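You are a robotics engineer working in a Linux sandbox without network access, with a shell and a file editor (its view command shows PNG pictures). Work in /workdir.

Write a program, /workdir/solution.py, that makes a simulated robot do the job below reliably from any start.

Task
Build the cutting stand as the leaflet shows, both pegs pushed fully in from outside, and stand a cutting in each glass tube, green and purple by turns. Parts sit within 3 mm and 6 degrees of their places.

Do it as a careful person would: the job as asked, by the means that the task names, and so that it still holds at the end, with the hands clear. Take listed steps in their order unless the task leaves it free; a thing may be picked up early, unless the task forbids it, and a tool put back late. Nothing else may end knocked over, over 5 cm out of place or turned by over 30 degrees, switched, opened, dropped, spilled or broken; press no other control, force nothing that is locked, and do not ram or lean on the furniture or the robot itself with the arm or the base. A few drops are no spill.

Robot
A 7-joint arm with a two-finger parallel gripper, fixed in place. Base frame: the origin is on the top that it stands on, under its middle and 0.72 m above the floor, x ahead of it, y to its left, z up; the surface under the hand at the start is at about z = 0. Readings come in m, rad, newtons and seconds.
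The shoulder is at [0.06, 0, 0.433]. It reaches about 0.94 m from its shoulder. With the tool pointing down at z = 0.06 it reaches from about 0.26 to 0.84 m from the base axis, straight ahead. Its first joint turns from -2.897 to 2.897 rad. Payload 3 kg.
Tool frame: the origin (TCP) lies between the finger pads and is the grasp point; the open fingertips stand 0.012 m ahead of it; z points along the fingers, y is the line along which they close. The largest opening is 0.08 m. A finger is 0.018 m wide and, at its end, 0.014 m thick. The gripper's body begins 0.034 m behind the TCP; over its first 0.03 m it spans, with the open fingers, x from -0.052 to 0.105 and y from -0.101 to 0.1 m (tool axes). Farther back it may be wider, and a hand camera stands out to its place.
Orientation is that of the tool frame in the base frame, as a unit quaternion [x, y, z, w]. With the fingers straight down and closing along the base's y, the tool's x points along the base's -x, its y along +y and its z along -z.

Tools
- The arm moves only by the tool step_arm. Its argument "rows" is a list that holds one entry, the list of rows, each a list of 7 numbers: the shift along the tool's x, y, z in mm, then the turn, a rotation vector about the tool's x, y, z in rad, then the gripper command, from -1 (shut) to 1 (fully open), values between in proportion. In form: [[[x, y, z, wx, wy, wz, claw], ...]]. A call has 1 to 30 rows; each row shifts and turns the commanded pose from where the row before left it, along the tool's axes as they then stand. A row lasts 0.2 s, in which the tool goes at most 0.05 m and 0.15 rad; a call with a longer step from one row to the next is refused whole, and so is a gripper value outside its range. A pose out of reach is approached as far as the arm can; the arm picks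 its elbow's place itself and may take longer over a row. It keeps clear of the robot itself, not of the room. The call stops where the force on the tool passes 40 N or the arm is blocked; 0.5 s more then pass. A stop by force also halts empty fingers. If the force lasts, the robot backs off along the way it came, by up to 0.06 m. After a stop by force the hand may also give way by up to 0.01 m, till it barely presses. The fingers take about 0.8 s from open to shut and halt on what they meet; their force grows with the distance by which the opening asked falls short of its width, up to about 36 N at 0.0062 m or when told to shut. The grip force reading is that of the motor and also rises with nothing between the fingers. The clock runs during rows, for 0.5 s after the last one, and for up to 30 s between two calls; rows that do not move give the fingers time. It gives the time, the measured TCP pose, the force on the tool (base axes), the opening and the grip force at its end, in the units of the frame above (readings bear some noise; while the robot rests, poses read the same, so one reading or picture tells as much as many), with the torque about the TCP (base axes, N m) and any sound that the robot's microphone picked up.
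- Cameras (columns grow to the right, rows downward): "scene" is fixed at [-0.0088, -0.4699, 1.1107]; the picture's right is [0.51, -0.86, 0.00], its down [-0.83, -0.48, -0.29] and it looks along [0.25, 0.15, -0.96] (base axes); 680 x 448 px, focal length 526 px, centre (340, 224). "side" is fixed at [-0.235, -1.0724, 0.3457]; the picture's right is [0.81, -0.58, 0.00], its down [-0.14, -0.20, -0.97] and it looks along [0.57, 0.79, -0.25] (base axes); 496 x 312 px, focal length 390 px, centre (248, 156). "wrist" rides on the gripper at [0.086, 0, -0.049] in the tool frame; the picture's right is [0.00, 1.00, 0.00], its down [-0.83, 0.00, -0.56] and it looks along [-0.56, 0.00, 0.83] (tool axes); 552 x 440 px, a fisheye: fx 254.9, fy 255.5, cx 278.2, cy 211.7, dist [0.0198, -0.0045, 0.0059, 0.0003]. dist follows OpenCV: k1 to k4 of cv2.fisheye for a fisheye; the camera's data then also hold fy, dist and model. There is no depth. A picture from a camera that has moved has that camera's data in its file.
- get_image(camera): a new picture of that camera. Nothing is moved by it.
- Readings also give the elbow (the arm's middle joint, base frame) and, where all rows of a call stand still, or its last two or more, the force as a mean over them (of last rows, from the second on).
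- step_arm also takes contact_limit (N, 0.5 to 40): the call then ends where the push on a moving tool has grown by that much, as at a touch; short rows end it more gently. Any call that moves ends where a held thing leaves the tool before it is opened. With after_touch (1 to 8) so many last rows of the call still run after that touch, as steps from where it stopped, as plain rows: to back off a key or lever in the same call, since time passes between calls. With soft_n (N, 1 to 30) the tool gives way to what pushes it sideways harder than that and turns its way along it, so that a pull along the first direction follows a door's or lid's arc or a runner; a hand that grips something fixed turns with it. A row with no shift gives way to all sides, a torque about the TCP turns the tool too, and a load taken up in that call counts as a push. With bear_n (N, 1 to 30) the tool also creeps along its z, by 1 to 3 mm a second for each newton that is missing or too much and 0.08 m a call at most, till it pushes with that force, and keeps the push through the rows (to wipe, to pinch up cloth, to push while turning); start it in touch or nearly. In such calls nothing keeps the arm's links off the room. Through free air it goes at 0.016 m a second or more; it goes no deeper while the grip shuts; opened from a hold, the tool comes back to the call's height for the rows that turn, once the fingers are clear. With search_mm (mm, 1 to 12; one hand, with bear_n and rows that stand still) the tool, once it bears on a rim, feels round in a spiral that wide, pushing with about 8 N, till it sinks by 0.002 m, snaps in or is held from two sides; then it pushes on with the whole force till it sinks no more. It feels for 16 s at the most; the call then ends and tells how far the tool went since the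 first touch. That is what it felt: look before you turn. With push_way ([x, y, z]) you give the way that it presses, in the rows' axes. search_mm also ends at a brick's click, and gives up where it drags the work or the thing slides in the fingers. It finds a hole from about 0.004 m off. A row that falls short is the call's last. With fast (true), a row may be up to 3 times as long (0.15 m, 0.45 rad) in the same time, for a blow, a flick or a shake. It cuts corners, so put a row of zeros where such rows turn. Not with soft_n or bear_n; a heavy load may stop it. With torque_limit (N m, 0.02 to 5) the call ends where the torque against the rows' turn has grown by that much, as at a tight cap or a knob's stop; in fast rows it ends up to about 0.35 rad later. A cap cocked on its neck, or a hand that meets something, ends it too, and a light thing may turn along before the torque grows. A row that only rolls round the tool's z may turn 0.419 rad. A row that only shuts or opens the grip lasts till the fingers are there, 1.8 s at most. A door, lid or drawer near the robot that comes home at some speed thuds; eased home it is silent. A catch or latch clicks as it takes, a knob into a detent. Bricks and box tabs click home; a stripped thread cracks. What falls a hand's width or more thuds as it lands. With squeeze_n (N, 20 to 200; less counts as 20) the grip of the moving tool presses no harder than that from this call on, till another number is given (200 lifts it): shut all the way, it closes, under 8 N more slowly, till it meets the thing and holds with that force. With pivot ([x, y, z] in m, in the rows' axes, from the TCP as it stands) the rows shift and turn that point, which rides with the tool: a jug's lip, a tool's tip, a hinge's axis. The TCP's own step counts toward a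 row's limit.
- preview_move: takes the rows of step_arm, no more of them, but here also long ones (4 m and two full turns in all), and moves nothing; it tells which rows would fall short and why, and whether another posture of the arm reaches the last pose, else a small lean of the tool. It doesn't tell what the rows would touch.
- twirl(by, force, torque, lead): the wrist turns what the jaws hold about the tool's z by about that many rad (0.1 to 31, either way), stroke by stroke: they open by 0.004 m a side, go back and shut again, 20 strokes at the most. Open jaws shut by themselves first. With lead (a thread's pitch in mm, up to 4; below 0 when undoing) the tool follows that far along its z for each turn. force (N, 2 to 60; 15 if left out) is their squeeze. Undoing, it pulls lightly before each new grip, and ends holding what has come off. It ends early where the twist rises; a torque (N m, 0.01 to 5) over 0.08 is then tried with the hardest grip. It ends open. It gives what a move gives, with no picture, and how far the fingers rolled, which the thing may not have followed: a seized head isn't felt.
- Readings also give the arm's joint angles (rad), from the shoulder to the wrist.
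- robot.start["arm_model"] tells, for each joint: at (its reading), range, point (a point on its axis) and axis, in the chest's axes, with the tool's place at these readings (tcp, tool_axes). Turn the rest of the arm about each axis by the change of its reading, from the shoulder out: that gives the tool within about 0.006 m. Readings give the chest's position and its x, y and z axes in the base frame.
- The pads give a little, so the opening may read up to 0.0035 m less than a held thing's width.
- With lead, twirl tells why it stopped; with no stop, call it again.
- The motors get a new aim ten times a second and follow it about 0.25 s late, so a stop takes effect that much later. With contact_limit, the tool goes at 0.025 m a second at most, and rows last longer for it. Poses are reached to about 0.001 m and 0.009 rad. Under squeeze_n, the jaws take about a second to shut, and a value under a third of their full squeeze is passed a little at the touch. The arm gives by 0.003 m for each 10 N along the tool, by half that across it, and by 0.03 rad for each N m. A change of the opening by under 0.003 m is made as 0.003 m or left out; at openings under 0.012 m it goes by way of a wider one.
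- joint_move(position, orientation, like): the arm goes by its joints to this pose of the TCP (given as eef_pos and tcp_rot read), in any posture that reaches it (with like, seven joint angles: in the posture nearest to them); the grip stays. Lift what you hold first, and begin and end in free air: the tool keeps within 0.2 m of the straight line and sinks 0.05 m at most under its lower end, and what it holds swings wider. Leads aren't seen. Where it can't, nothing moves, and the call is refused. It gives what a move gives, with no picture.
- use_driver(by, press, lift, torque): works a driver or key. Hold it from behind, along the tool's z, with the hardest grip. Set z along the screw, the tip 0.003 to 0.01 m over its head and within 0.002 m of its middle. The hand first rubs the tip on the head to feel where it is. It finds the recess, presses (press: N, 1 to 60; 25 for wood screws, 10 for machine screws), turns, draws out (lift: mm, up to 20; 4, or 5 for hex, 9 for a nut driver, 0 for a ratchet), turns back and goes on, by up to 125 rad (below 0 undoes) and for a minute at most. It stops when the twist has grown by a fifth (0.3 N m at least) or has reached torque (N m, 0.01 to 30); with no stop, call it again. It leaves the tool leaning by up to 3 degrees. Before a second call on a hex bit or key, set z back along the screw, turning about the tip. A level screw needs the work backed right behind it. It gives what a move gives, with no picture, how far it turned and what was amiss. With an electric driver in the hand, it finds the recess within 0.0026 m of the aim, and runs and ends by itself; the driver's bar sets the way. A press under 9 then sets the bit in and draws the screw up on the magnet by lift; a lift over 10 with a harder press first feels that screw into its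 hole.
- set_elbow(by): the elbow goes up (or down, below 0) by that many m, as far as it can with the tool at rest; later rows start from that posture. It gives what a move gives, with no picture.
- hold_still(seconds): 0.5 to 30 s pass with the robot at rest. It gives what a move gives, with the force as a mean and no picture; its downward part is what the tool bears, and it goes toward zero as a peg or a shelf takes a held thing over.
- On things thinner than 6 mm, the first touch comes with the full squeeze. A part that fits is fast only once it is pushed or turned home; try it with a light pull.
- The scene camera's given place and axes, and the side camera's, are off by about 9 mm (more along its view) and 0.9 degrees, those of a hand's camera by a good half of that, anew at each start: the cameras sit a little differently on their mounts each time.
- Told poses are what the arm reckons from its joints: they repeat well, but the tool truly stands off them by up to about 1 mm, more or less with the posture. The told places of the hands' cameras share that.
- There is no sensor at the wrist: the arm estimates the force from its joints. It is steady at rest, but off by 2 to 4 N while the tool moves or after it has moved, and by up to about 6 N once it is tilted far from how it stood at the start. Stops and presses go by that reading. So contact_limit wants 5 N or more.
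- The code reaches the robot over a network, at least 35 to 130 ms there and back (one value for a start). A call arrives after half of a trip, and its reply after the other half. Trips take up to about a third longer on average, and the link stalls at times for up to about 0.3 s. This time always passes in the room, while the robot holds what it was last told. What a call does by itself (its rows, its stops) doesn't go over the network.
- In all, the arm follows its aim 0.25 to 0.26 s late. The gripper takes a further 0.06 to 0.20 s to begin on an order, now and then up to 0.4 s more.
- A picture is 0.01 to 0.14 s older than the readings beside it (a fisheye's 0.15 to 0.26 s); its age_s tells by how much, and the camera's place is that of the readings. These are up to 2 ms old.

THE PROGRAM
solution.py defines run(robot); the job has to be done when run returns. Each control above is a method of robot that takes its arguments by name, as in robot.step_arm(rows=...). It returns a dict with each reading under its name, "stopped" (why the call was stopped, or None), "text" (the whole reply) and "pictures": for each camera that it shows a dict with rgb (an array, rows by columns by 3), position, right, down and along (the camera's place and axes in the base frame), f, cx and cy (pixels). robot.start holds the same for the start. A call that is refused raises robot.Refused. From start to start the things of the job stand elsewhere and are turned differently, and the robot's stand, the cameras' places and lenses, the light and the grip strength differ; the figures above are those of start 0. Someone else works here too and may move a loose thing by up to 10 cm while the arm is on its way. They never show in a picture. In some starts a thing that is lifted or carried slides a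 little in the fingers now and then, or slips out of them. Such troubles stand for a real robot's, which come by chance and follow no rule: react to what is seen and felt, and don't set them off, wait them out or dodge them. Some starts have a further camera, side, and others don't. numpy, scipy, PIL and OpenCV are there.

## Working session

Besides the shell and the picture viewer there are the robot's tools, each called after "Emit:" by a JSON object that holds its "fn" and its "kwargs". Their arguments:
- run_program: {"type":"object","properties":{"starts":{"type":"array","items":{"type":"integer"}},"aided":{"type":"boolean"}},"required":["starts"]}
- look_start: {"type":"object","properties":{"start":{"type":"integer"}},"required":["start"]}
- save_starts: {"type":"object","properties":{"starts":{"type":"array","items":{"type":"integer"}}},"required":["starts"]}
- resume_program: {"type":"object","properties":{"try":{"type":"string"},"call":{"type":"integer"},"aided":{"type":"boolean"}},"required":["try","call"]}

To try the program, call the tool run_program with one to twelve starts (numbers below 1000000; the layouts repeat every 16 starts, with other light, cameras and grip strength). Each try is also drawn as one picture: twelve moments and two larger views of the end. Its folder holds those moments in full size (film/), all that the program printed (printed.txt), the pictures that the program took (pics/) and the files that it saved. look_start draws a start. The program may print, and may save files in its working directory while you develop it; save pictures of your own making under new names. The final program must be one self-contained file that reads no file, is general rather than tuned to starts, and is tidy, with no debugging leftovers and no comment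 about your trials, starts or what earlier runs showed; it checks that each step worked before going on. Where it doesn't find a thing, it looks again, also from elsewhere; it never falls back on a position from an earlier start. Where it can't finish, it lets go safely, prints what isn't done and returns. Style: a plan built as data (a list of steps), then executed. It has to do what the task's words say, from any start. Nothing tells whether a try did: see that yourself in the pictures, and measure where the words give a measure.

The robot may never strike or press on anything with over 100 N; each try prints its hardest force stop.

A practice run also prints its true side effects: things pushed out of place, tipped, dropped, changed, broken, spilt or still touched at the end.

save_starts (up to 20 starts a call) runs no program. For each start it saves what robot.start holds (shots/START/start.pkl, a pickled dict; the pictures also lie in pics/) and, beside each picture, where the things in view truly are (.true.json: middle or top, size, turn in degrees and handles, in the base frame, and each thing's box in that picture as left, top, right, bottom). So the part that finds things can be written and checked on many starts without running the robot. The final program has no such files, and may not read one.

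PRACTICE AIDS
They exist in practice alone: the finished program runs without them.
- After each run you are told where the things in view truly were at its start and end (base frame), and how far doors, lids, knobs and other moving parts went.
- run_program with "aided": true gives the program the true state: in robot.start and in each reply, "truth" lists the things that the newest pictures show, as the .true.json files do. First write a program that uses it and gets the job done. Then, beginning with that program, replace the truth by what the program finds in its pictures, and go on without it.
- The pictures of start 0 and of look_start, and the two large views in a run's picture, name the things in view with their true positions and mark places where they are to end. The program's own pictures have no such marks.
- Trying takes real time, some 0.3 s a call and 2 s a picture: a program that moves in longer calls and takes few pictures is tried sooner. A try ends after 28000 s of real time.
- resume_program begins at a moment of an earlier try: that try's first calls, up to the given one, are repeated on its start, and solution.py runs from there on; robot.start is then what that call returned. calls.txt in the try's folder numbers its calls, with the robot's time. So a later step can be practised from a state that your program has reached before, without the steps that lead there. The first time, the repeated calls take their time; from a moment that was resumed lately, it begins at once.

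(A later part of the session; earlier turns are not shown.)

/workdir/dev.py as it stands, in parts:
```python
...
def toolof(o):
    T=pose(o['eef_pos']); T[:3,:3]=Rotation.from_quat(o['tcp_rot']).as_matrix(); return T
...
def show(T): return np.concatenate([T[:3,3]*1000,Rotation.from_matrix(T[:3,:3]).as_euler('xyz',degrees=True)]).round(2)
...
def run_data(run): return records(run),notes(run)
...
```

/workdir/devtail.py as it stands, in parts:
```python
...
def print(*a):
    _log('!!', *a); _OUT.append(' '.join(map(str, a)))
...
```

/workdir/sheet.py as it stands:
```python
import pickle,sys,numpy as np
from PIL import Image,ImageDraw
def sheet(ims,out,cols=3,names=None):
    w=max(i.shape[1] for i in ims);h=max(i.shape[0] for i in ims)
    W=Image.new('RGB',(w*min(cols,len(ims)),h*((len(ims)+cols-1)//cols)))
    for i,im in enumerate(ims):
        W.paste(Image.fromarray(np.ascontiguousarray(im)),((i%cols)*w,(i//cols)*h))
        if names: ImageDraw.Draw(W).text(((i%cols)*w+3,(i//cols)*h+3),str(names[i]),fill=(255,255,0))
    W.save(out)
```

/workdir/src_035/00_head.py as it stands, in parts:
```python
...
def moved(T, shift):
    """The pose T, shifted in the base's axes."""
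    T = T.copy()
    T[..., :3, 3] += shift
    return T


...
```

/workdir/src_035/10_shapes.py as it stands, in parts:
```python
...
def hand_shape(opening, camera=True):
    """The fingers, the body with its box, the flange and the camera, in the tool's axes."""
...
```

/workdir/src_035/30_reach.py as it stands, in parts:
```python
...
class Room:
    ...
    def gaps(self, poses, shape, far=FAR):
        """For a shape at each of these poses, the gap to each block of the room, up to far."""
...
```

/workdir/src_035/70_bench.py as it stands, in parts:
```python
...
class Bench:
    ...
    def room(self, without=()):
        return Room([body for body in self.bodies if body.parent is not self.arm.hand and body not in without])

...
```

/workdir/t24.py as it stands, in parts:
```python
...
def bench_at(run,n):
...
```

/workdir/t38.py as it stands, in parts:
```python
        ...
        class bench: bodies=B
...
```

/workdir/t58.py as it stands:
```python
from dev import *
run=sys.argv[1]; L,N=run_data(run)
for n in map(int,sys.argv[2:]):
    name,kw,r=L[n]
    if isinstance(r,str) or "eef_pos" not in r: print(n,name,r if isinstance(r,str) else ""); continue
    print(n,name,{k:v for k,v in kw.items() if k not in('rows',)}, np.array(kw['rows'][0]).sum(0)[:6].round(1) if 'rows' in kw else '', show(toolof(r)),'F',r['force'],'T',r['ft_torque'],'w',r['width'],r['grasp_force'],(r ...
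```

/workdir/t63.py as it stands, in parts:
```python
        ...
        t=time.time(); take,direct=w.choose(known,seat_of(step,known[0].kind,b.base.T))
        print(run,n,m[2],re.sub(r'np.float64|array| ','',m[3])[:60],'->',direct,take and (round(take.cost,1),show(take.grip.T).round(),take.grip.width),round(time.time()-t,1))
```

```bash
cd /workdir && sed -n 378,450p runs/035_start12014/log.txt | cut -c1-170 | sed 's/np.float64//g'
```

```text
[454] take purple cutting True ((5.5), array([ -4.22,  -2.94, 112.04, 180.  , -60.  ,  34.89]))
[461] recognise purple cutting Match(share=(0.8484848484848485), count=33) [-1.32 -1.19 -1.48 -1.06  0.83  2.32]
[461] take purple cutting True ((5.0), array([  -4.82,   -1.78,  112.04, -180.  ,   60.  , -159.74]))
[465] recognise purple cutting Match(share=(0.8181818181818182), count=33) [ 0.65 -0.47  0.55 -0.21 -0.5  -0.75]
[468] width 0.0046 squeeze 6.5 off [ 0.36  0.25  0.04  0.13  0.14 -0.03]
[475]     held 0.95 37 [-1.76  0.84 -0.83  5.44  0.45  2.96]
[475]     stand 0.82 77 False [330.06 376.48  22.04   0.01  -0.04  65.56] lean -0.0
[476]   gate 66.4663367517039 tip 0 [0. 0. 0.]
[477]       land [0.03 0.13]
[478]     held 0.95 38 [ 1.49  1.55  1.42 13.51 -1.16  7.24]
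[478]     stand 0.73 177 False [330.19 376.36  21.49   0.02  -0.12  65.56] lean -0.0
[478]   before [ 2.28  0.92 -2.93]
[480]     held 0.89 38 [ 1.45  1.39  1.4  12.43 -0.98  6.78]
[480]     stand 0.73 272 False [330.28 376.71  21.34   0.1   -0.11  65.57] lean 0.0
[480]   inside [  1.77   1.2  -23.05]
  [481] STOP row 3 touch F=[1.4, 3.7, 1.3]
[488]     stand 0.77 350 False [330.18 375.96  21.75   0.11  -0.02  65.56] lean 0.0
[488]   sight purple cutting Match(share=(0.15789473684210525), count=19) [-4.64 -4.22 28.14 -4.61  5.88 14.41]
[491]     stand 0.8 407 False [330.65 376.17  22.12   0.08  -0.1   65.54] lean -0.0
[491]   sight purple cutting Match(share=(0.07692307692307693), count=39) [-4.64 -4.23 28.12 -4.63  5.82 14.48]
[495]     stand 0.86 566 False [330.25 376.09  21.77   0.18  -0.11  65.52] lean 0.0
[495]   sight purple cutting Match(share=(0.2916666666666667), count=24) [ -5.57   4.31   3.04   1.27   7.93 -23.38]
[499]     stand 0.81 631 False [330.27 376.34  21.85   0.07  -0.15  65.73] lean 0.0
[499]   sight purple cutting Match(share=(0.23076923076923078), count=26) [ -5.63   4.37   2.9    1.29   7.94 -23.54]
!! purple cutting in tube 4: the purple cutting doesn't show on the stand
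[499] === step green cutting in tube 5 t 912.3 cpu 108
[512] search purple cutting True [  78.02  528.54    1.58  -77.2   -65.08 -154.82]
[512] take green cutting False ((4.5), array([  -5.23,    4.48,   41.1 , -164.31,  -74.72,  -53.17]))
[519] recognise green cutting Match(share=(1.0), count=46) [  0.01  -0.94   0.52  -0.04  -0.22 -18.96]
[519] take green cutting False ((4.9), array([ -6.84,   1.89,  43.98, 169.29, -74.45,  -6.83]))
[524] recognise green cutting Match(share=(1.0), count=46) [-0.25  0.12 -0.47 -0.06 -0.04 -0.53]
[527] width 0.0038 squeeze 6.0 off [ 0.63  0.44 -0.45  0.07  0.1  -0.1 ]
[534]     held 1.0 41 [-1.46  0.45  0.65 -0.69 -1.47 -3.01]
[550] search green cutting True [566.38 338.24   3.07  75.16  69.46 -65.81]
[550] take green cutting True ((3.8), array([  -7.67,    2.75,  113.77, -180.  ,   60.  ,  160.29]))
[556] recognise green cutting Match(share=(1.0), count=46) [  0.12  -0.69   0.71  -0.71   0.27 -10.65]
[556] take green cutting True ((3.6), array([  -8.04,    1.29,  113.77, -180.  ,   60.  ,  170.91]))
[560] recognise green cutting Match(share=(1.0), count=46) [ 0.17  0.35  0.15  0.21 -0.26  1.57]
[563] width 0.0038 squeeze 6.4 off [ 0.35  0.24 -0.12  0.   -0.06 -0.09]
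[569]     held 0.97 39 [ -2.86  -1.88  -0.96 -11.77   0.9   -6.26]
[569]     stand 0.73 155 False [330.08 375.6   22.     0.1   -0.08  65.62] lean -0.0
[570]   gate 93.31760593586972 tip 0 [0. 0. 0.]
[571]       land [-0.34 -0.04]
[572]     held 1.0 38 [-3.63 -1.52 -1.79 -8.78  1.37 -4.37]
[572]     stand 0.68 158 False [330.25 375.43  22.06  -0.02  -0.1   65.44] lean -0.0
[572]   before [-0.89 -0.09  1.17]
[574]     held 0.92 38 [-3.16 -0.63 -1.36 -4.2  -2.6  -2.26]
[574]     stand 0.69 195 False [330.34 375.71  21.83   0.03  -0.07  65.4 ] lean -0.0
[574]   inside [  7.92   0.44 -18.07]
[582]     stand 0.76 180 False [331.04 375.75  21.97  -0.03  -0.07  65.49] lean -0.0
[582]   sight green cutting Match(share=(1.0), count=18) [ 5.04  9.92  0.53  4.59  2.37 -0.11]
[585]     stand 0.82 637 False [330.13 376.45  21.81   0.05  -0.08  65.63] lean -0.0
[585]   sight green cutting Match(share=(0.9444444444444444), count=36) [ 4.5   9.23 -0.27  4.38  2.34  1.05]
[585] === step purple cutting in tube 2 t 1069.2 cpu 123
[585] take purple cutting True ((3.9), array([   8.96,   -5.74,  115.22, -180.  ,   60.  ,  -32.61]))
[591] recognise purple cutting Match(share=(0.9565217391304348), count=46) [ 0.45 -0.3   0.77 -0.46 -0.5  -1.01]
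[591] take purple cutting True ((4.1), array([   9.06,   -5.58,  115.22, -180.  ,   60.  ,  -31.61]))
[596] recognise purple cutting Match(share=(0.9347826086956522), count=46) [ 0.08 -0.    0.15  0.02 -0.17  0.79]
[599] width 0.0042 squeeze 7.3 off [-0.21 -0.14 -0.57 -0.18  0.13 -0.11]
  [603] REFUSED joint_move: it found no way there; nothing moved
[608]     held 0.97 39 [-0.37 -1.51  0.41 -7.7  -0.2  -4.37]
[608]     stand 0.86 49 False [330.48 375.74  21.89  -0.01   0.    65.75] lean -0.0
[609]   gate 95.43326148752053 tip 0 [0. 0. 0.]
[610]       land [ 0.05 -0.02]
[611]     held 0.95 38 [-0.53 -1.33  0.45 -6.69 -0.26 -3.78]
[611]     stand 0.88 119 False [330.28 375.41  21.62  -0.01   0.06  65.67] lean 0.0
[611]   before [0.5  0.48 0.57]
[613]     held 0.87 39 [ 0.37 -1.61  0.99 -8.04 -1.65 -4.66]
[613]     stand 0.8 270 False [330.35 375.2   21.6    0.07   0.04  65.77] lean -0.0
[613]   inside [  0.79   3.05 -20.21]
[620]     stand 0.72 225 False [330.78 376.03  22.05  -0.12  -0.13  65.5 ] lean 0.0
[620]   sight purple cutting Match(share=(1.0), count=18) [-7.42  7.61  0.03  6.77 -1.6  10.53]
[624]     stand 0.8 631 False [330.38 376.27  21.75   0.04  -0.22  65.76] lean -0.0
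```

```bash
cd /workdir && ./py t58.py 035_start2018 709 710 712 714 715 716 717 718 719| cut -c1-220; ./py t58.py 035_start12014 477 479 481 482 483 484 485 486| cut -c1-220; cat ov.py | head -40; ./py ov.py 035_start2018 z1 k2 711 713 721 725; cp v/ov.png v/a.png;  ./py ov.py 035_start12014 z1 k2 478 480 488 491
```

```text
709 step_arm {'contact_limit': 10} [-1.3  2.3 -0.9  0.3 -0.   0. ] [ 248.   -308.    283.7    15.17   89.11  -15.17] F [1.5, -1.0, 0.4] T [-0.05, 0.43, -0.39] w 0.0036 8.1 
710 step_arm {'contact_limit': 10} [43.9 -0.  -1.1  0.  -0.  -0. ] [ 247.2  -306.9   240.6    15.17   89.11  -15.17] F [3.0, -0.8, 0.3] T [-0.03, 0.21, -0.29] w 0.0036 8.6 
712 step_arm {'contact_limit': 7} [32.  -0.1 -0.5 -0.   0.  -0. ] [ 246.9  -306.5   209.     15.17   89.11  -15.17] F [1.4, -0.2, -0.9] T [-0.16, 0.15, -0.38] w 0.0036 8.4 
714 step_arm {'contact_limit': 7} [59.9 -0.2 -0.9 -0.   0.  -0. ] [ 247.4  -306.4   195.9    32.19   88.9     2.01] F [2.5, -2.1, 1.6] T [-0.05, 0.11, -0.03] w 0.0036 8.2 stopped in row 2: the force on
715 step_arm {} [0. 0. 0. 0. 0. 0.] [ 247.4  -306.4   195.9    15.08   89.03  -15.08] F [2.1, -2.5, 0.9] T [-0.14, 0.32, -0.08] w 0.0156 0.1 
716 step_arm {'contact_limit': 10} [ -0.9 -20.1 -56.5  -0.    0.   -0. ] [ 188.4  -295.2   195.8    15.17   88.95  -15.17] F [3.0, -1.4, -0.7] T [-0.07, 0.16, -0.3] w 0.0156 0.1 
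717 joint_move {'position': [0.16092489662729875, -0.29557673309444327, 0.24901483951522932], 'like': [-2.3100879183302228, 0.24243855854393148, 0.31647067429846165, 2.97128744061096, 1.672800701741278, 1.517266085727813
718 joint_move {'position': [0.18775771235729627, -0.41185226792443225, 0.4279002777152125], 'like': [-2.2471678737337535, -0.4107432581339143, 0.5691932158293431, 2.8647053792124244, 2.0145650777252557, 1.52359977482162
719 joint_move {'position': [0.22771062672917866, -0.35392512632153794, 0.2935858730449227], 'like': [-1.7367347088537548, 0.06089790669527633, 0.4458159015307466, 2.374894781385912, 0.3575356655804711, 1.269012097712438
477 step_arm {'contact_limit': 10} [49.  -0.2 28.  -0.   0.   0. ] [314.8  334.9  255.4  179.47  60.69 -79.49] F [0.8, 3.5, 4.0] T [-0.65, 0.29, 0.28] w 0.0042 5.3 
479 step_arm {'contact_limit': 7} [27.9 -0.1 15.7 -0.   0.   0. ] [314.8  335.   223.1  179.47  60.69 -79.49] F [1.4, 3.1, 2.6] T [-0.38, 0.31, 0.28] w 0.0042 5.8 
481 step_arm {'contact_limit': 7} [37.8 -0.1 21.3 -0.   0.   0. ] [314.8  335.3  205.1  179.39  60.59 -79.46] F [1.4, 3.7, 1.3] T [-0.23, 0.1, 0.2] w 0.0042 6.6 stopped in row 3: the force on
482 step_arm {} [0. 0. 0. 0. 0. 0.] [314.8  335.2  205.1  179.39  60.59 -79.46] F [1.3, 3.7, 1.2] T [-0.21, 0.11, 0.2] w 0.0161 0.0 
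483 step_arm {'contact_limit': 10} [ 29.3   5.6 -52.1  -0.    0.    0. ] [320.   275.4  205.3  179.47  60.69 -79.49] F [0.2, 4.7, 2.3] T [-0.48, 0.23, 0.35] w 0.0161 0.0 
484 step_arm {'contact_limit': 12} [-49.9  27.1 -21.1  -0.   -0.    0. ] [293.   275.9  259.3  179.51  60.58 -79.57] F [0.5, 2.1, 0.5] T [-0.16, 0.22, 0.11] w 0.0161 0.0 
485 joint_move {'position': [0.2960663891878275, 0.27651541149709197, 0.313434762288728], 'like': [0.262253193024386, -0.39364227796789875, 0.42840204258277614, 2.8091254532980985, 1.0065676968299684, 0.9032450923820685,
486 joint_move {'position': [0.321065295361405, 0.30769834129798335, 0.2908606945478276], 'like': [0.7133114866176371, -0.2512383075071206, 0.23095494354186935, 2.878197833608547, 0.49347211548744463, 0.21207940511732248
from dev import *
run=sys.argv[1]; ims=[]; zoom=2; crop=None; cols=2; raw=False
for a in sys.argv[2:]:
    if a[0]=='z': zoom=int(a[1:]); continue
    if a[0]=='c': crop=list(map(int,a[1:].split(','))); continue
    if a[0]=='k': cols=int(a[1:]); continue
    if a=='raw': raw=not raw; continue
    if a[0]=='@': run=a[1:]; continue
    v,B=state_at(run,int(a))
    sh=[b for b in B if b.kind in('base','end','rail','peg','tube','cutting','board','tray')]
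    im=np.ascontiguousarray(draw(v,[] if raw else sh,[b for b in B if b not in sh],zoom,gain=min(2.5,110/np.median(v.rgb)),crop=crop))
    cv2.putText(im,a,(8,25),0,.8,(255,255,0),2); ims.append(im)
save(tile(ims,cols),'ov')
```

View /workdir/v/a.png

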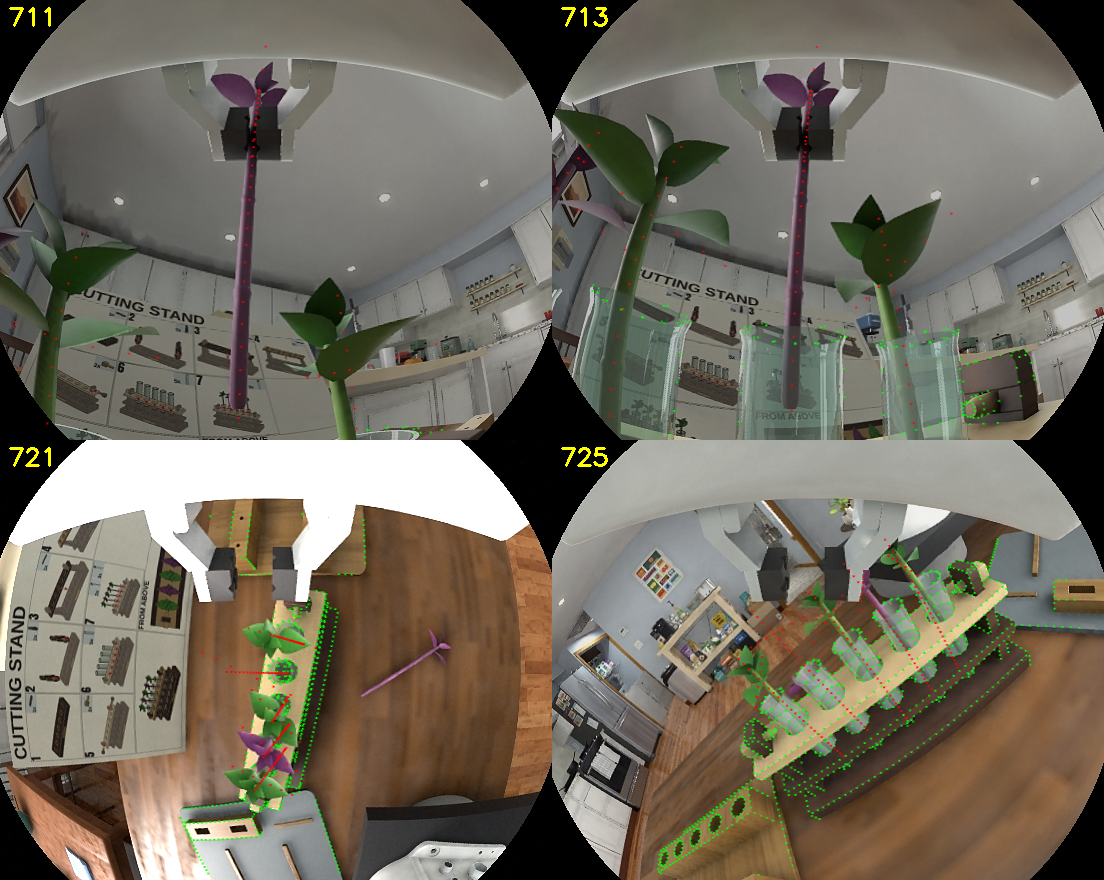

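View /workdir/v/ov.png

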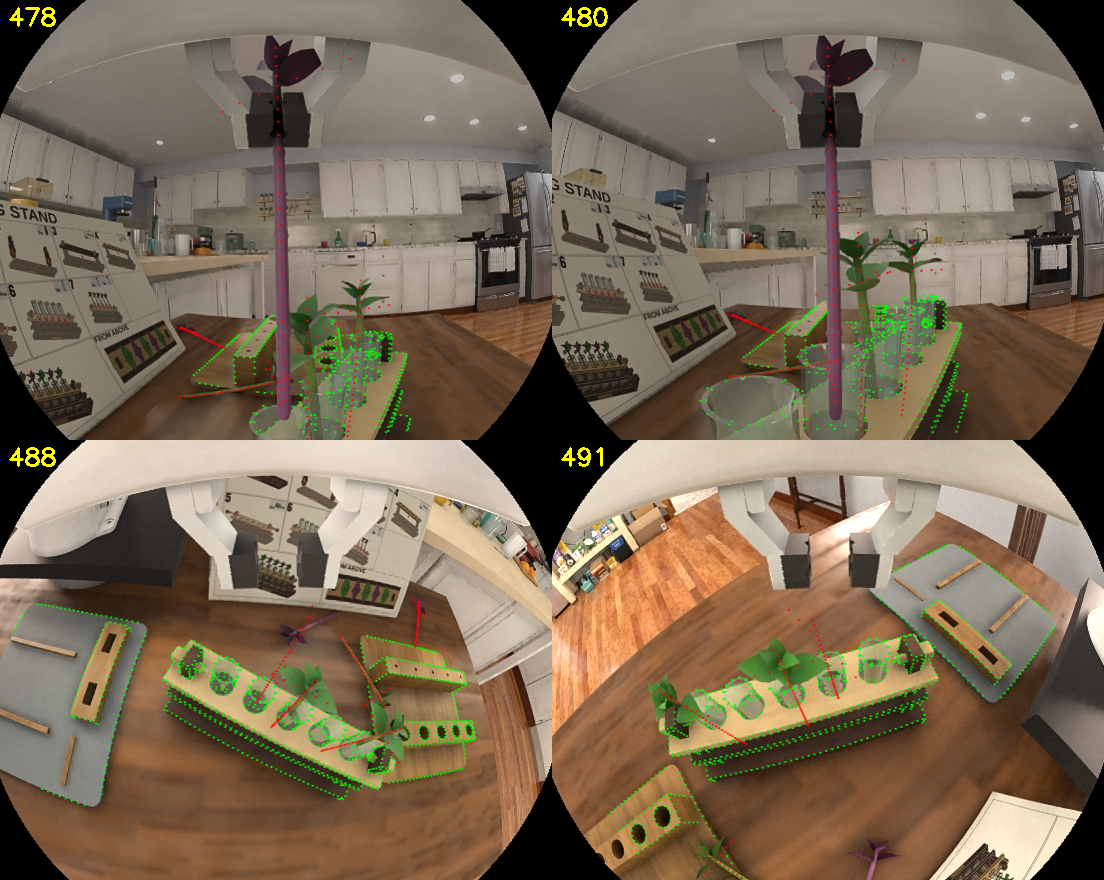

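```bash
cd /workdir && cat > t73.py <<'E'
from dev import *
import os,re
rows=[]
for run in sorted(glob.glob('runs/03[015]_*')+glob.glob('runs/028_*')):
    name=os.path.basename(run)
    try: L,N=run_data(name); lines=open(run+'/log.txt').read().split('\n')
    except Exception as e: continue
    step='';mouth=None
    for i,l in enumerate(lines):
        if '=== step' in l: step=l
        if 'cutting' not in step: continue
        m=re.match(r'\[(\d+)\]\s+gate ([\d.]+)',l)
        if m: mouth=float(m[2])
        m=re.match(r'\[(\d+)\]\s+inside \[(.*)\]',l)
        if m:
            n=int(m[1]); d=-float(m[2].split()[2])
            if n+2 not in (L if isinstance(L,dict) else range(len(L))): continue
            a,b,c=L[n-1][2],L[n+1][2],L[n+2]
            if isinstance(b,str) or c[0]!='step_arm' or c[1]['rows'][0][0][6]<-0.9: continue
            dz=(a['eef_pos'][2]-b['eef_pos'][2])*1e3
            nxt=[x for x in lines[i+1:i+14]]
            s=[x for x in nxt if 'sight' in x][:2]
            z=[round(float(x.split('[')[-1].split()[2])) for x in s]
            bad=any("doesn't show" in x for x in nxt)
            rows.append((round(d+dz),round(mouth),bool(b.get('stopped')),bad,z,name,n,show(toolof(b))[4].round()))
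rows.sort()
for r in rows:
    if r[0]<75 or r[2] or r[3] or max(r[4]+[0])>6: print(*r)
print(len(rows))
E
./py t73.py
```

```text
32 33 False False [2, 2] 031_start24 527 75.0
32 79 True True [19, 25] 035_start2018 713 89.0
41 66 True True [28, 28] 035_start12014 480 61.0
45 83 True False [0, 2] 031_start28 468 74.0
46 47 False False [0, 1] 031_start28 572 -74.0
47 46 False False [21, 14] 035_start11004 553 -74.0
47 47 False False [0, 0] 030_start26 393 75.0
47 47 False False [0, 0] 031_start45 467 77.0
47 47 False False [0, 2] 030_start23 599 78.0
47 47 False False [5, 1] 035_start4007 602 75.0
47 47 False False [11, 4] 030_start29 477 77.0
48 48 False False [7, 6] 035_start5002 517 58.0
56 57 False False [1, 3] 031_start36 470 -44.0
57 58 False False [0, 1] 031_start43 501 -76.0
58 58 False False [0, -2] 031_start36 504 74.0
58 70 True False [5, 1] 030_start22 906 57.0
60 59 False False [2, 1] 035_start4007 484 73.0
60 60 False False [-4, -1] 028_start13 494 75.0
60 60 False False [0, 0] 031_start41 464 60.0
60 60 False False [0, 12] 031_start43 649 59.0
60 60 False False [1, 1] 031_start33 503 60.0
60 60 False False [6, -1] 031_start16 472 60.0
60 60 False False [28, 0] 028_start0 542 58.0
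65 65 False False [0, 1] 031_start33 538 -90.0
66 67 False False [0, 3] 035_start12014 444 60.0
66 67 False False [8, 4] 028_start6 575 62.0
67 66 False False [2, 2] 031_start46 517 59.0
67 67 False False [0, -1] 031_start41 425 59.0
67 67 False False [0, 5] 035_start10009 396 61.0
67 67 False False [3, 1] 031_start36 438 -59.0
67 67 False False [3, 2] 035_start1043 405 59.0
68 68 False False [1, 0] 030_start23 562 75.0
68 69 False False [31, -1] 028_start6 503 75.0
69 68 False False [0, 7] 035_start1043 610 59.0
69 68 False False [22, 1] 031_start16 548 75.0
69 69 False False [0, 0] 030_start29 513 -59.0
69 69 False False [0, 2] 030_start26 591 74.0
69 69 False False [0, 3] 030_start31 743 75.0
69 69 False False [4, 0] 035_start8005 521 75.0
69 69 False False [14] 035_start4007 557 75.0
69 69 False False [20, 1] 031_start45 651 75.0
69 70 False False [21, 3] 028_start13 667 75.0
70 69 False False [0, 2] 035_start5002 572 75.0
70 69 False False [1, 1] 031_start45 429 75.0
70 70 False False [0, 0] 031_start36 403 74.0
70 70 False False [0, 1] 035_start2018 772 59.0
70 70 False False [0, 1] 035_start6015 727 60.0
70 70 False False [0, 3] 031_start33 470 -60.0
70 70 False False [1, 1] 028_start11 619 61.0
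70 70 False False [1, 2] 030_start18 695 58.0
70 70 False False [3, 24] 035_start12014 684 59.0
70 70 False False [29, 5] 028_start6 648 60.0
71 70 False False [6, 3] 035_start3014 770 60.0
72 72 False False [0, 2] 035_start9000 493 73.0
76 75 False False [16, 1] 031_start43 389 90.0
76 75 False False [21, 2] 028_start11 400 90.0
76 76 False False [21, 1] 028_start10 528 89.0
82 82 False False [13, 1] 028_start15 543 -44.0
83 83 False False [10, 0] 035_start6015 535 59.0
83 83 False False [37, -2] 028_start11 509 -78.0
84 83 False False [9, 0] 030_start19 344 -74.0
84 84 False False [8, -1] 028_start15 581 60.0
84 94 True False [16, 1] 030_start26 537 75.0
85 85 False False [17, 1] 035_start6015 631 60.0
87 87 False False [9, 0] 031_start41 499 45.0
91 91 False False [8, 1] 030_start22 427 60.0
91 91 False False [11, 1] 028_start10 491 61.0
91 92 False False [0, 7] 031_start37 406 60.0
91 92 False False [10, 1] 031_start37 441 60.0
91 92 False False [15, 6] 030_start19 380 60.0
91 92 False False [24, 1] 031_start41 391 59.0
91 92 False False [27, 3] 028_start2 1020 60.0
91 94 True False [1, 2] 031_start45 541 75.0
92 91 False False [7, 0] 030_start26 429 60.0
92 91 False False [23, 1] 035_start10009 359 62.0
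92 92 False False [7, -1] 031_start16 436 -59.0
92 92 False False [12, 0] 035_start12014 393 60.0
92 92 False False [14, 1] 028_start0 650 61.0
92 92 False False [22, -1] 028_start6 409 60.0
92 92 False False [23, 3] 035_start5002 450 59.0
92 92 False False [30, -1] 028_start0 578 62.0
93 92 False False [8, 3] 035_start8005 378 60.0
93 93 False False [13, -3] 028_start2 986 61.0
94 94 False False [16, 0] 028_start0 616 75.0
94 94 False False [32, -1] 028_start2 1169 59.0
94 95 False False [-2, 7] 028_start15 507 61.0
94 95 False False [28, -1] 028_start15 679 59.0
94 95 False False [28, 3] 028_start13 596 60.0
95 95 False False [8, 4] 030_start31 499 61.0
95 95 False False [20, 1] 031_start45 357 61.0
95 95 False False [35, 5] 028_start13 384 61.0
96 95 False False [10, 1] 035_start9000 642 60.0
97 97 False False [11, 1] 035_start11004 518 47.0
178<sys>:0: UserWarning: Gimbal lock detected. Setting third angle to zero since it is not possible to uniquely determine all angles.
```

```bash
cd /workdir && cat src/55_plan.py | sed -n 1,140p; grep -n "class Room" -A62 src/30_reach.py
```

```text
# ---------------------------------------------------------------- ways to take a part and to put it

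Take = collections.namedtuple("Take", "part grip approach lift q cost")
Put = collections.namedtuple("Put", "goal way retreat q cost")
Slide = collections.namedtuple("Slide", "grip goal q cost")
Seat = collections.namedtuple("Seat", "goals way")      # goals(grip) gives the part's poses and their costs
# How near to the robot and to tall things the stand and the tray may be left, and how far they may be slid and turned.
LEEWAY = {"base": (0.105, 0.05, (0.02, 0.042, 0.065, 0.09), 36), "tray": (0.078, 0.0, (0.02, 0.042), 24)}
BOARD_MIDDLE = spot(0, 65, 0)


def shifted(T, shifts):
    return [moved(T, shift) for shift in shifts]


class Planner:
    """Finds how a part can be taken from where it is and put at a seat, with the bench as it stands."""

    def __init__(self, bench, part, grazing=False):
        """With grazing, the hand may just touch the table, the board and the leaflet."""
        self.bench, self.part = bench, part
        self.room = bench.room([part])
        if grazing:
            self.room.least[np.isin(self.room.kinds, ("table", "board", "leaflet"))] = -0.3 * MM
        self.outside = bench.room([part] + bench.group(bench.base) + [bench.board] * (part.kind == "tube"))
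        self.brush = (4 if part.kind == "cutting" else 1) * MM      # how far the part's blocks may be cut into

    def hand_tightness(self, tools, options):
        """For tool poses, each with its grip, how tight it is for the open hand, and how far from upright."""
        cost = np.where(spare_reach(tools) > 0, 0.6 * np.arccos(-tools[:, 2, 2].clip(-1, 1)) ** 2, np.inf)
        openings = np.array([grip.opening for grip in options])
        for opening in np.unique(openings):
            some = (openings == opening) & np.isfinite(cost)
            cost[some] += self.room.tightness(tools[some], hand_shape(opening))
        return cost

    def lifts(self):
        """Ways, as shifts, by which the part itself gets free: straight up, or a little up, aside and up."""
        T, shape = self.part.at(), self.part.shape
        resting = self.room.gaps(T[None], shape)[0].clip(None, 0) - 1.5 * self.brush

        def rise(shift, heights, clear):
            return next((shift + h * EZ for h in heights if self.room.gap(moved(T, shift + h * EZ)[None], shape)[0] > clear),
                        shift + heights[-1] * EZ)

        free = rise(0 * EZ, (0.012, 0.026, 0.048), 0.003)
        ways = [[free]] + [[free, free + far * heading(yaw_of(T) + angle * DEG)]
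                           for far in (0.03, 0.06, 0.11) for angle in range(0, 360, 45)]
        found = []
        for way in ways:
            way = way + [rise(way[-1], (0.05, 0.075, 0.1, 0.13), SWING_MARGIN)]
            poses = line_up(shifted(T, [0 * EZ] + way), 0.006)
            cost = self.room.tightness(poses, shape, resting).max() + self.room.tightness(poses[-1:], shape)[0]
            found.append((cost + (len(way) > 2) * (1 + 5 * np.linalg.norm(way[1][:2])), way))
        return sorted((entry for entry in found if np.isfinite(entry[0])), key=lambda entry: entry[0])

    def ways_out(self, tool, hand, T, more=()):
        """The ways, as shifts, by which the open hand gets clear of the part at T, each with its cost."""
        own, back = Room([Body("own", self.part.shape, T)]), -tool[:3, 2]
        if self.part.kind == "cutting" and T[2, 2] > 0.7:       # a rising hand would lift it by its leaves
            level = unit(back * [1, 1, 0])
            ways = [[0.06 * level], [0.045 * level, 0.045 * level + 0.06 * back], [0.045 * level, 0.045 * level + 0.07 * EZ]]
        else:
            ways = [[0.06 * back], [0.06 * EZ], [0.025 * back, 0.025 * back + 0.06 * EZ]]
        for way in (*ways, *more):
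            poses = line_up(shifted(tool, [0 * EZ] + way), 0.006)
            cost, gaps = self.room.tightness(poses, hand)[2:].max(), own.gap(poses, hand)
            if np.isfinite(cost) and gaps.min() > min(gaps[0], 0) - self.brush and self.room.gap(poses[-1:], hand)[0] > 0.005:
                yield cost, way

    def take(self, grip, lifts):
        """How to come at the part with a grip and to lift it; None where that can't be done."""
        tool, hand = self.part.at() @ grip.T, hand_shape(grip.opening)
        for extra, lift in lifts:
            tight = self.room.tightness(line_up(shifted(tool, [0 * EZ] + lift), 0.008), hand_shape(grip.width))
            if np.isfinite(tight.max()):
                for cost, way in self.ways_out(tool, hand, self.part.at(), [lift]):
                    effort, q = self.room.posture_path(shifted(tool, way[::-1] + [0 * EZ] + lift), [(hand, np.eye(4))])
                    if q is not None:
                        return Take(self.part, grip, way[::-1], lift, q[0], extra + tight[2:].max() + cost + effort)
                return None
        return None

    def put(self, grip, goal, way):
        """How to bring the part to a goal along a way of shifts, and to leave it there; None where that can't be done."""
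        tool, shape = goal @ grip.T, self.part.shape
        loads = [(hand_shape(grip.width), np.eye(4)), (shape, inv(grip.T))]
        poses = line_up(shifted(tool, way + [0 * EZ]), 0.008)
        resting = self.outside.gaps(goal[None], shape)[0].clip(0) - 2 * MM
        tight = self.room.tightness(poses, loads[0][0]).max() + self.outside.tightness(poses @ loads[1][1], shape, resting).max()
        if np.isfinite(tight):
            for cost, retreat in self.ways_out(tool, hand_shape(grip.opening), goal):
                effort, q = self.room.posture_path(shifted(tool, way + [0 * EZ] + retreat), loads)
                return None if q is None else Put(goal, way, retreat, q[0], tight + cost + effort)
        return None

    def goals(self, options, seat):
        """Every pair of a grip and a goal at which the hand has room, as (cost, index of the grip, goal)."""
        entries = [(cost, index, goal) for index, grip in enumerate(options) for goal, cost in zip(*seat.goals(grip))]
        costs, indices, goals = (np.array(column) for column in zip(*entries))
        tools = goals @ np.array([grip.T for grip in options])[indices]
        costs = costs + self.hand_tightness(tools, [options[index] for index in indices])
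        return [entry for entry in zip(costs, indices, goals) if np.isfinite(entry[0])]

    def best_put(self, options, seat):
        """The best of these grips for putting the part at a seat, and how to do it; (None, None) if none will do."""
        grip, best = None, None
        for cost, index, goal in sorted(self.goals(options, seat), key=lambda entry: entry[0]):
            if best and cost > best.cost - 0.1:
                break
            put = self.put(options[index], goal, seat.way)
            if put and (not best or cost + put.cost < best.cost):
                grip, best = options[index], put._replace(cost=cost + put.cost)
        return grip, best

    def best_take(self, options, seat):
        """The best way to take the part such that it can then be put at the seat; None if there is none."""
        tools, lifts, own = self.part.at() @ np.array([grip.T for grip in options]), self.lifts(), Room([self.part])
        costs = np.array([grip.cost for grip in options]) + self.hand_tightness(tools, options)
        for failed in self.bench.tried:
            costs += 2 * np.exp(-np.linalg.norm((tools - failed)[:, :3] * [2, 2, 2, 40], axis=(1, 2)))
        order = [index for index in np.argsort(costs)[:np.isfinite(costs).sum()]
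                 if own.gap(tools[index, None], hand_shape(options[index].opening))[0] > MM - self.brush]
        takes, puts, best, tried = {}, {}, None, 0
        for batch in np.array_split(order, len(order) // 120 + 1) if order and lifts else ():
            if best:
                break
            pairs = [(costs[batch[k]] + cost, batch[k], goal) for cost, k, goal in self.goals([options[i] for i in batch], seat)]
            for cost, index, goal in sorted(pairs, key=lambda entry: entry[0]):
                if best and (cost > best.cost - 0.5 or tried > 60):
                    break
                key = np.round(goal @ options[index].T, 3).tobytes()
                if takes.get(index, True) is None or puts.get(key, True) is None:
                    continue
                tried += bool(best)
                if index not in takes:
                    takes[index] = self.take(options[index], lifts)
                if takes[index] and key not in puts:
150:class Room:
151-    """The blocks of these bodies, to be kept clear of."""
152-
153-    def __init__(self, bodies):
154-        parts = [placed(body.at()[None], body.shape) for body in bodies]
155-        self.blocks = tuple(np.concatenate(column) for column in zip(*parts))
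156-        self.extent = np.einsum("nij,nj->ni", np.abs(self.blocks[1]), self.blocks[2])
157-        self.kinds = np.array([body.kind for body in bodies for _ in body.shape.blocks])
158-        self.least = np.array([LEAST_GAP.get(kind, 0.7) * MM for kind in self.kinds])
159-
160-    def gaps(self, poses, shape, far=FAR):
161-        """For a shape at each of these poses, the gap to each block of the room, up to far."""
162-        middle, axes, half = placed(poses, shape)
163-        extent = np.einsum("nij,nj->ni", np.abs(axes), half) + far
164-        near = np.ones((len(middle), len(self.extent)), bool)
165-        for axis in range(3):
166-            near &= np.abs(middle[:, axis, None] - self.blocks[0][:, axis]) < extent[:, axis, None] + self.extent[:, axis]
167-        mine, theirs = np.nonzero(near)
168-        gaps = np.full(near.shape, far)
169-        gaps[mine, theirs] = block_gaps((middle[mine], axes[mine], half[mine]), [c[theirs] for c in self.blocks])
170-        return gaps.reshape(len(poses), -1, len(self.extent)).min(1).clip(None, far)
171-
172-    def tightness(self, poses, shape, exempt=None):
173-        """A cost for each pose that grows as the shape comes near to blocks, and is infinite where it's too near.
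174-
175-        exempt gives for each block a gap that is accepted as it is.
176-        """
177-        chunks = np.array_split(poses, len(poses) // 800 + 1)
178-        gaps = np.concatenate([self.gaps(chunk, shape, 0.016) for chunk in chunks if len(chunk)] or [self.least[None][:0]])
179-        if exempt is not None:
180-            gaps[gaps >= exempt] = FAR
181-        cost = np.where(self.kinds == "cutting", 0.5 - gaps / 0.008, 1 - (gaps - self.least) / 0.007).clip(0) ** 2
182-        return np.where((gaps < self.least).any(1), np.inf, cost.sum(1))
183-
184-    def gap(self, poses, shape):
185-        return self.gaps(poses, shape).min(1)
186-
187-    def arm_gap(self, q, loads):
188-        """For a stack of postures, the least gap round the arm's links: to the room, to each other and to the loads.
189-
190-        loads lists the shapes that go with the tool, each with its pose in the tool's axes.
191-        """
192-        tool, balls = forward(q)
193-        column, inner, outer, wrist = BALL_LINK <= 1, BALL_LINK <= 2, BALL_LINK >= 2, BALL_LINK >= 4
194-        apart = np.linalg.norm(balls[:, column, None] - balls[:, None, wrist], axis=-1)
195-        least = (apart - BALL_RADIUS[column, None] - BALL_RADIUS[wrist]).min((1, 2)) + 0.01
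196-        tall = self.blocks[0][:, 2] + self.extent[:, 2] > balls[:, outer, 2].min() - BALL_RADIUS.max() - FAR
197-        gaps = ball_gaps(balls[:, outer], BALL_RADIUS[outer], [c[tall] for c in self.blocks])
198-        least = np.minimum(least, gaps.min((1, 2), initial=FAR))
199-        for shape, T in loads:
200-            back = inv(tool @ T)
201-            local = np.einsum("kij,knj->kni", back[:, :3, :3], balls[:, inner]) + back[:, None, :3, 3]
202-            least = np.minimum(least, ball_gaps(local, BALL_RADIUS[inner], placed(np.eye(4)[None], shape)).min((1, 2)))
203-        return least
204-
205-    def load_gap(self, tools, loads):
206-        return np.min([self.gap(tools @ T, shape) for shape, T in loads], 0)
207-
208-    def posture_gap(self, q, loads):
209-        return np.minimum(self.load_gap(forward(q)[0], loads), self.arm_gap(q, loads))
210-
211-    def posture_path(self, corners, loads, near=None):
212-        """The easiest postures along these poses of the tool that keep clear, with their cost; or (inf, None)."""
```

```bash
cd /workdir && cat t24.py | head -30; grep -n "def hand_shape" -B3 -A28 src/10_shapes.py
```

```text
from dev import *
def bench_at(run,n):
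    L,N=run_data(run); st=[x for x in N if x[0]<=n][-1][2]
    m=n
    while isinstance(L[m][2],str) or 'eef_pos' not in L[m][2]: m-=1
    class R: start=dict(L[m][2]); Refused=Trouble
    R.start['pictures']=L[0][2]['pictures']
    arm=Arm(R); arm.first={c:View(p,arm.mounts[c],toolof(L[0][2]),.08) for c,p in L[0][2]['pictures'].items()}
    bench=Bench(arm); w=Builder(bench)
    for k,T in st['mounts'].items(): arm.mounts[k].T=T
    pool=[bench.board,bench.tray,bench.base,bench.leaflet,bench.counter]+bench.parts+bench.bodies
    by={'hand':arm.hand,'board':bench.board,'tray':bench.tray,'base':bench.base,None:None}
    every=[]; bench.bodies=[]
    for (name,kind,col,W,T,par),known in zip(st['bodies'],st['known']):
        c=[b for b in pool if b.name==name]
        if c: b=c[0]; pool.remove(b)
        else: b=Body(name,cutting_shape(),kind=kind,colour=col); bench.parts.append(b)
        b.T,b.parent=T,by[par]; every.append(b)
        if known: bench.bodies.append(b)
        if par=='hand': w.part=b
    arm.opening=st['opening']; w.anchor=st['anchor']; w.way_out=st['way_out']
    if st['grip']: w.grip=Grip(*st['grip'])
    for k,T in st['homes']: w.homes[every[k]]=T
    return w
if __name__=='__main__':
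    w=bench_at('013_start4',574); b=w.bench; L,_=run_data('013_start4')
    for n in range(568,575): print(n,show(toolof(L[n][2])),np.array(L[n][2]['joint angles']),L[n][2]['stopped'])
    q=np.array(L[569][2]['joint angles']); room=b.room(); loads=b.loads()
    print(show(forward(q)[0]), room.arm_gap(q[None],loads), room.load_gap(forward(q[None])[0],loads))
    step=PLAN[5][3]; put=w.plan_put(seat_of(step,'tube',b.base.T)); print(put.q, show(forward(put.q)[0]))
265-
266-
267-@functools.lru_cache(None)
268:def hand_shape(opening, camera=True):
269-    """The fingers, the body with its box, the flange and the camera, in the tool's axes."""
270-    s, y = Shape(), opening / MM / 2
271-    for inner, outer, low, high in ((0, 14, -6, 12), (7, 22, -18, -4), (12, 27, -36, -16)):
272-        s.solid([-9.5, y + inner, low], [9.5, y + outer, high]).solid([-9.5, -y - outer, low], [9.5, -y - inner, high])
273-    s.solid([-23, -103, -60], [23, 103, -34]).solid([-32, -105, -125], [32, 105, -60])
274-    s.solid([-53, -18, -84], [-23, 18, -37]).solid([-75, -75, -152], [45, 45, -108])
275-    return s.solid([68, -17, -88], [110, 17, -38]).solid([28, -7, -102], [80, 7, -68]) if camera else s
276-
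277-
278-class Body:
279-    """A thing with its pose T: in the base frame, or in the axes of the body that it rides on."""
280-
281-    def __init__(self, name, shape, T=None, parent=None, kind=None, colour=None):
282-        self.name, self.shape, self.kind, self.colour = name, shape, kind or name, colour
283-        self.T, self.parent = np.eye(4) if T is None else T, parent
284-
285-    def chain(self):
286-        """The body itself and all that carry it."""
287-        return [self] + (self.parent.chain() if self.parent else [])
288-
289-    def at(self, tool=None):
290-        """The pose in the base frame; tool, if given, stands for the pose of the hand."""
291-        if self.name == "hand" and tool is not None:
292-            return tool
293-        return self.parent.at(tool) @ self.T if self.parent else self.T
294-
295-    def ride(self, parent):
296-        """Stays where it is, but goes with this body from now on."""
```

```bash
cd /workdir && grep -n "^LEAST_GAP" -B1 -A1 src/30_reach.py; cat > t74.py <<'E'
from t24 import *
for run,n in (('035_start2018',713),('035_start12014',480),('031_start28',468),('030_start22',906),('030_start26',537),('031_start45',541)):
    w=bench_at(run,n); L,_=run_data(run); room=w.bench.room([w.part])
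    T0=toolof(L[n-1][2]); T1=toolof(L[n+1][2]); tot=np.array(L[n+1][1]['rows'][0]).sum(0)[:3]
    print(run,n,'z',T0[2,3],T1[2,3],'goal',T0[2,3]-np.linalg.norm(tot)/1e3,'F',L[n-1][2]['force'],L[n+1][2]['force'],L[n+1][2]['stopped'][:90],'dt',L[n+1][2]['time_s']-L[n-1][2]['time_s'])
    for T in (T1,moved(T1,-0.008*EZ),moved(T0,-np.linalg.norm(tot)/1e3*EZ)):
        g=room.gaps(T[None],hand_shape(0.004))[0]
        print('   ',{k:round(g[room.kinds==k].min()*1e3,1) for k in set(room.kinds) if g[room.kinds==k].min()<0.015})
E
./py t74.py 2>&1 | sed 's/np.float64//g;s/np.str_//g'
```

```text
116-ARM_MARGIN, SWING_MARGIN = 0.012, 0.025
117:LEAST_GAP = {"mounting": 3.0, "leaflet": 4.0, "counter": 8.0, "cutting": -9.0}     # mm; leaves may be brushed
118-
035_start2018 713 z 0.209 0.1959 goal 0.14911694481355944 F [1.4, -0.2, -0.9] [2.5, -2.1, 1.6] stopped in row 2: the force on the tool changed by as much as was asked; the commanded pos dt 1.8999999999998636
    {('rail'): (9.0), ('cutting'): (-4.1)}
    {('rail'): (9.2), ('cutting'): (-11.5)}
    {('rail'): (9.8), ('tube'): (-3.1), ('cutting'): (-14.9)}
035_start12014 480 z 0.2231 0.2051 goal 0.17968317402274858 F [1.4, 3.1, 2.6] [1.4, 3.7, 1.3] stopped in row 3: the force on the tool changed by as much as was asked; the commanded pos dt 2.2999999999999545
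    {}
    {('cutting'): (12.2)}
    {('rail'): (12.3), ('cutting'): (1.3)}
031_start28 468 z 0.2096 0.184 goal 0.14624665886284163 F [-1.2, -0.1, 1.4] [-0.4, 0.2, 2.0] stopped in row 4: the force on the tool changed by as much as was asked; the commanded pos dt 2.5
    {}
    {}
    {('end'): (14.0), ('tube'): (1.6)}
030_start22 906 z 0.2276 0.1857 goal 0.17418941313698572 F [1.6, 1.0, 5.0] [1.0, 1.0, 4.1] stopped in row 5: the force on the tool changed by as much as was asked; the commanded pos dt 3.3999999999998636
    {('cutting'): (-0.4)}
    {('cutting'): (-1.1)}
    {('cutting'): (-1.8)}
030_start26 537 z 0.2245 0.1615 goal 0.15103497033242796 F [1.0, 1.9, 1.4] [2.2, 2.5, 1.0] stopped in row 7: the force on the tool changed by as much as was asked; the commanded pos dt 3.8999999999999773
    {('cutting'): (-0.5)}
    {('tube'): (7.6), ('cutting'): (-2.5)}
    {('tube'): (5.2), ('cutting'): (-3.5)}
031_start45 541 z 0.2228 0.143 goal 0.14034838315297551 F [-1.5, 2.6, 4.6] [-1.8, 3.1, 6.3] stopped in row 9: the force on the tool changed by as much as was asked; the commanded pos dt 5.099999999999909
    {('end'): (7.1), ('rail'): (3.5), ('tube'): (-1.4), ('peg'): (12.7)}
    {('end'): (2.7), ('rail'): (9.0), ('tube'): (-9.4), ('peg'): (9.4)}
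    {('end'): (4.5), ('rail'): (3.9), ('tube'): (-4.2), ('peg'): (14.8)}
```

```bash
cd /workdir && sed -n 362,412p runs/035_start11004/log.txt | cut -c1-150 | sed 's/np.float64//g'; sed -n 345,356p runs/035_start12014/log.txt | cut -c1-150 | sed 's/np.float64//g';  sed -n 398,408p runs/035_start4007/log.txt | cut -c1-150 | sed 's/np.float64//g'
```

```text
[411]     held 0.84 43 [-3.02 -0.01  0.39  0.37 -0.01  0.37]
[411]     stand 0.8 41 False [347.43 331.03  21.24   0.03   0.01  76.86] lean -0.0
[411]   inside [-0.44  1.11 -7.47]
[411]   gate 83.30337230571453 tip 0 [0. 0. 0.]
[412]       land [0.25 0.06]
[413]     held 0.84 43 [-3.15  0.08 -0.02  1.11 -0.06  0.59]
[413]     stand 1.0 2 False [347.72 331.98  21.43  -0.     0.03  76.87] lean -0.0
[413]   before [-0.46 -0.   -0.1 ]
  [414] STOP row 3 touch F=[1.3, 1.1, -0.2]
[416]     held 0.86 43 [-3.19 -0.    0.09  0.27 -0.03  0.34]
[416]     stand 0.72 43 True [348.69 330.72  21.08   0.06   0.04  77.54] lean -0.0
[416]   inside [ 0.61  0.17 -7.02]
[416]   gate 83.30337230571453 tip 0 [-2.21  2.03  0.  ]
[417]       land [0.01 0.12]
[418]     held 0.88 42 [-3.37  0.03 -0.46  0.29 -0.03  0.34]
[418]     stand 0.88 1 False [349.32 330.69  21.59   0.02   0.01  77.52] lean 0.0
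[418]   before [ 0.19  0.49 -0.78]
  [419] STOP row 3 touch F=[3.2, 1.2, 2.2]
[421]     held 0.84 43 [-1.39  0.08  0.53  0.55 -0.03  0.5 ]
[421]     stand 0.57 39 False [348.77 330.46  21.16  -0.01   0.05  77.59] lean 0.0
[421]   inside [-1.63  2.48 -9.86]
[421]   gate 83.30337230571453 tip 0 [ 0.37 -4.23  0.  ]
[422]       land [0.14 0.01]
[423]     held 0.84 43 [-3.6   0.    0.18  0.76 -0.02  0.51]
[423]     stand 0.91 3 True [348.06 331.76  21.92  -0.     0.01  77.09] lean -0.0
[423]   before [-0.35  0.17  1.65]
  [424] STOP row 3 touch F=[2.4, -0.9, 0.3]
[426]     held 0.84 43 [-1.56  0.05  0.73  0.73 -0.03  0.65]
[426]     stand 0.73 50 False [347.13 331.33  21.36   0.07   0.11  76.89] lean -0.0
[426]   inside [-0.08 -4.43 -9.56]
[426]   gate 83.30337230571453 tip 0 [3.16 4.12 0.  ]
[427]       land [-0.22 -0.19]
[428]     held 0.84 43 [-3.84 -0.02  0.11  0.55 -0.04  0.45]
[428]     stand 0.0 0 False [347.13 331.33  21.36   0.07   0.11  76.89] lean -0.0
[428]   before [-0.06 -0.22  2.51]
  [429] STOP row 3 touch F=[2.8, -0.1, 1.9]
[431]     held 0.84 43 [-2.31 -0.06  0.16 -0.24 -0.02  0.41]
[431]     stand 0.84 37 True [347.49 331.18  20.99   0.01   0.05  77.04] lean -0.0
[431]   inside [ 2.79  3.65 -8.5 ]
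[431]   gate 83.30337230571453 tip 0 [-5.91 -1.05  0.  ]
[432]       land [-0.18 -0.04]
[433]     held 0.81 43 [-0.14 -0.06  1.09 -0.39 -0.01  0.33]
[433]     stand 0.99 4 False [347.95 331.31  21.43   0.     0.03  76.77] lean 0.0
[433]   before [-0.42  1.3  -3.41]
  [434] STOP row 3 touch F=[3.3, -0.5, -0.3]
[436]     held 0.81 43 [-2.8   0.05  0.36  0.77 -0.02  0.69]
[436]     stand 0.69 45 False [347.32 331.1   21.27   0.03   0.02  76.65] lean -0.0
[436]   inside [-5.79 -0.38 -9.71]
!! green cutting in tube 1: the green cutting doesn't go in
[436] === step purple cutting in tube 2 t 772.6 cpu 83
[441]     held 0.79 43 [ 0.22 -0.11  0.88  1.26 -0.03  1.07]
[393]   inside [  0.78   1.89 -16.89]
[401]     stand 0.78 335 False [330.28 376.24  22.1    0.2    0.02  65.64] lean 0.0
[401]   sight green cutting Match(share=(0.9523809523809523), count=21) [ 0.89  8.4  12.14  2.96  0.15 38.14]
[404]     stand 0.83 622 False [330.43 376.67  21.41   0.1   -0.13  65.72] lean -0.0
[404]   sight green cutting Match(share=(0.9722222222222222), count=36) [ 0.62  9.35  0.3   2.46  0.88 41.25]
[404] === step purple cutting in tube 2 t 729.2 cpu 78
[404] take purple cutting False ((9.5), array([  -7.73,    2.86,   26.93, -176.13,  -84.51,  -24.07]))
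[412] recognise purple cutting Match(share=(1.0), count=46) [ 0.81 -0.32 -0.22 -0.38 -0.33  1.67]
[412] take purple cutting False ((9.9), array([ -8.68,   3.82,  57.48, -20.46,  75.56, -41.88]))
!! purple cutting in tube 2: no free way for the arm
[413] === step green cutting in tube 3 t 756.8 cpu 95
[413] take green cutting True ((4.0), array([ -3.8 ,   3.47, 112.04, 180.  ,  60.  , 137.58]))
  [566] REFUSED joint_move: it found no way there; nothing moved
  [568] REFUSED joint_move: it found no way there; nothing moved
  [569] REFUSED joint_move: it found no way there; nothing moved
  [571] REFUSED joint_move: it found no way there; nothing moved
  [573] REFUSED joint_move: it found no way there; nothing moved
  [575] REFUSED joint_move: it found no way there; nothing moved
  [576] REFUSED joint_move: it found no way there; nothing moved
  [578] REFUSED joint_move: it found no way there; nothing moved
!! purple cutting in tube 4: no free way for the arm
[578] === step green cutting in tube 5 t 998.0 cpu 108
[578] take green cutting True ((7.6), array([  -4.45,   -8.45,   90.35, -180.  ,   75.  , -117.77]))
```

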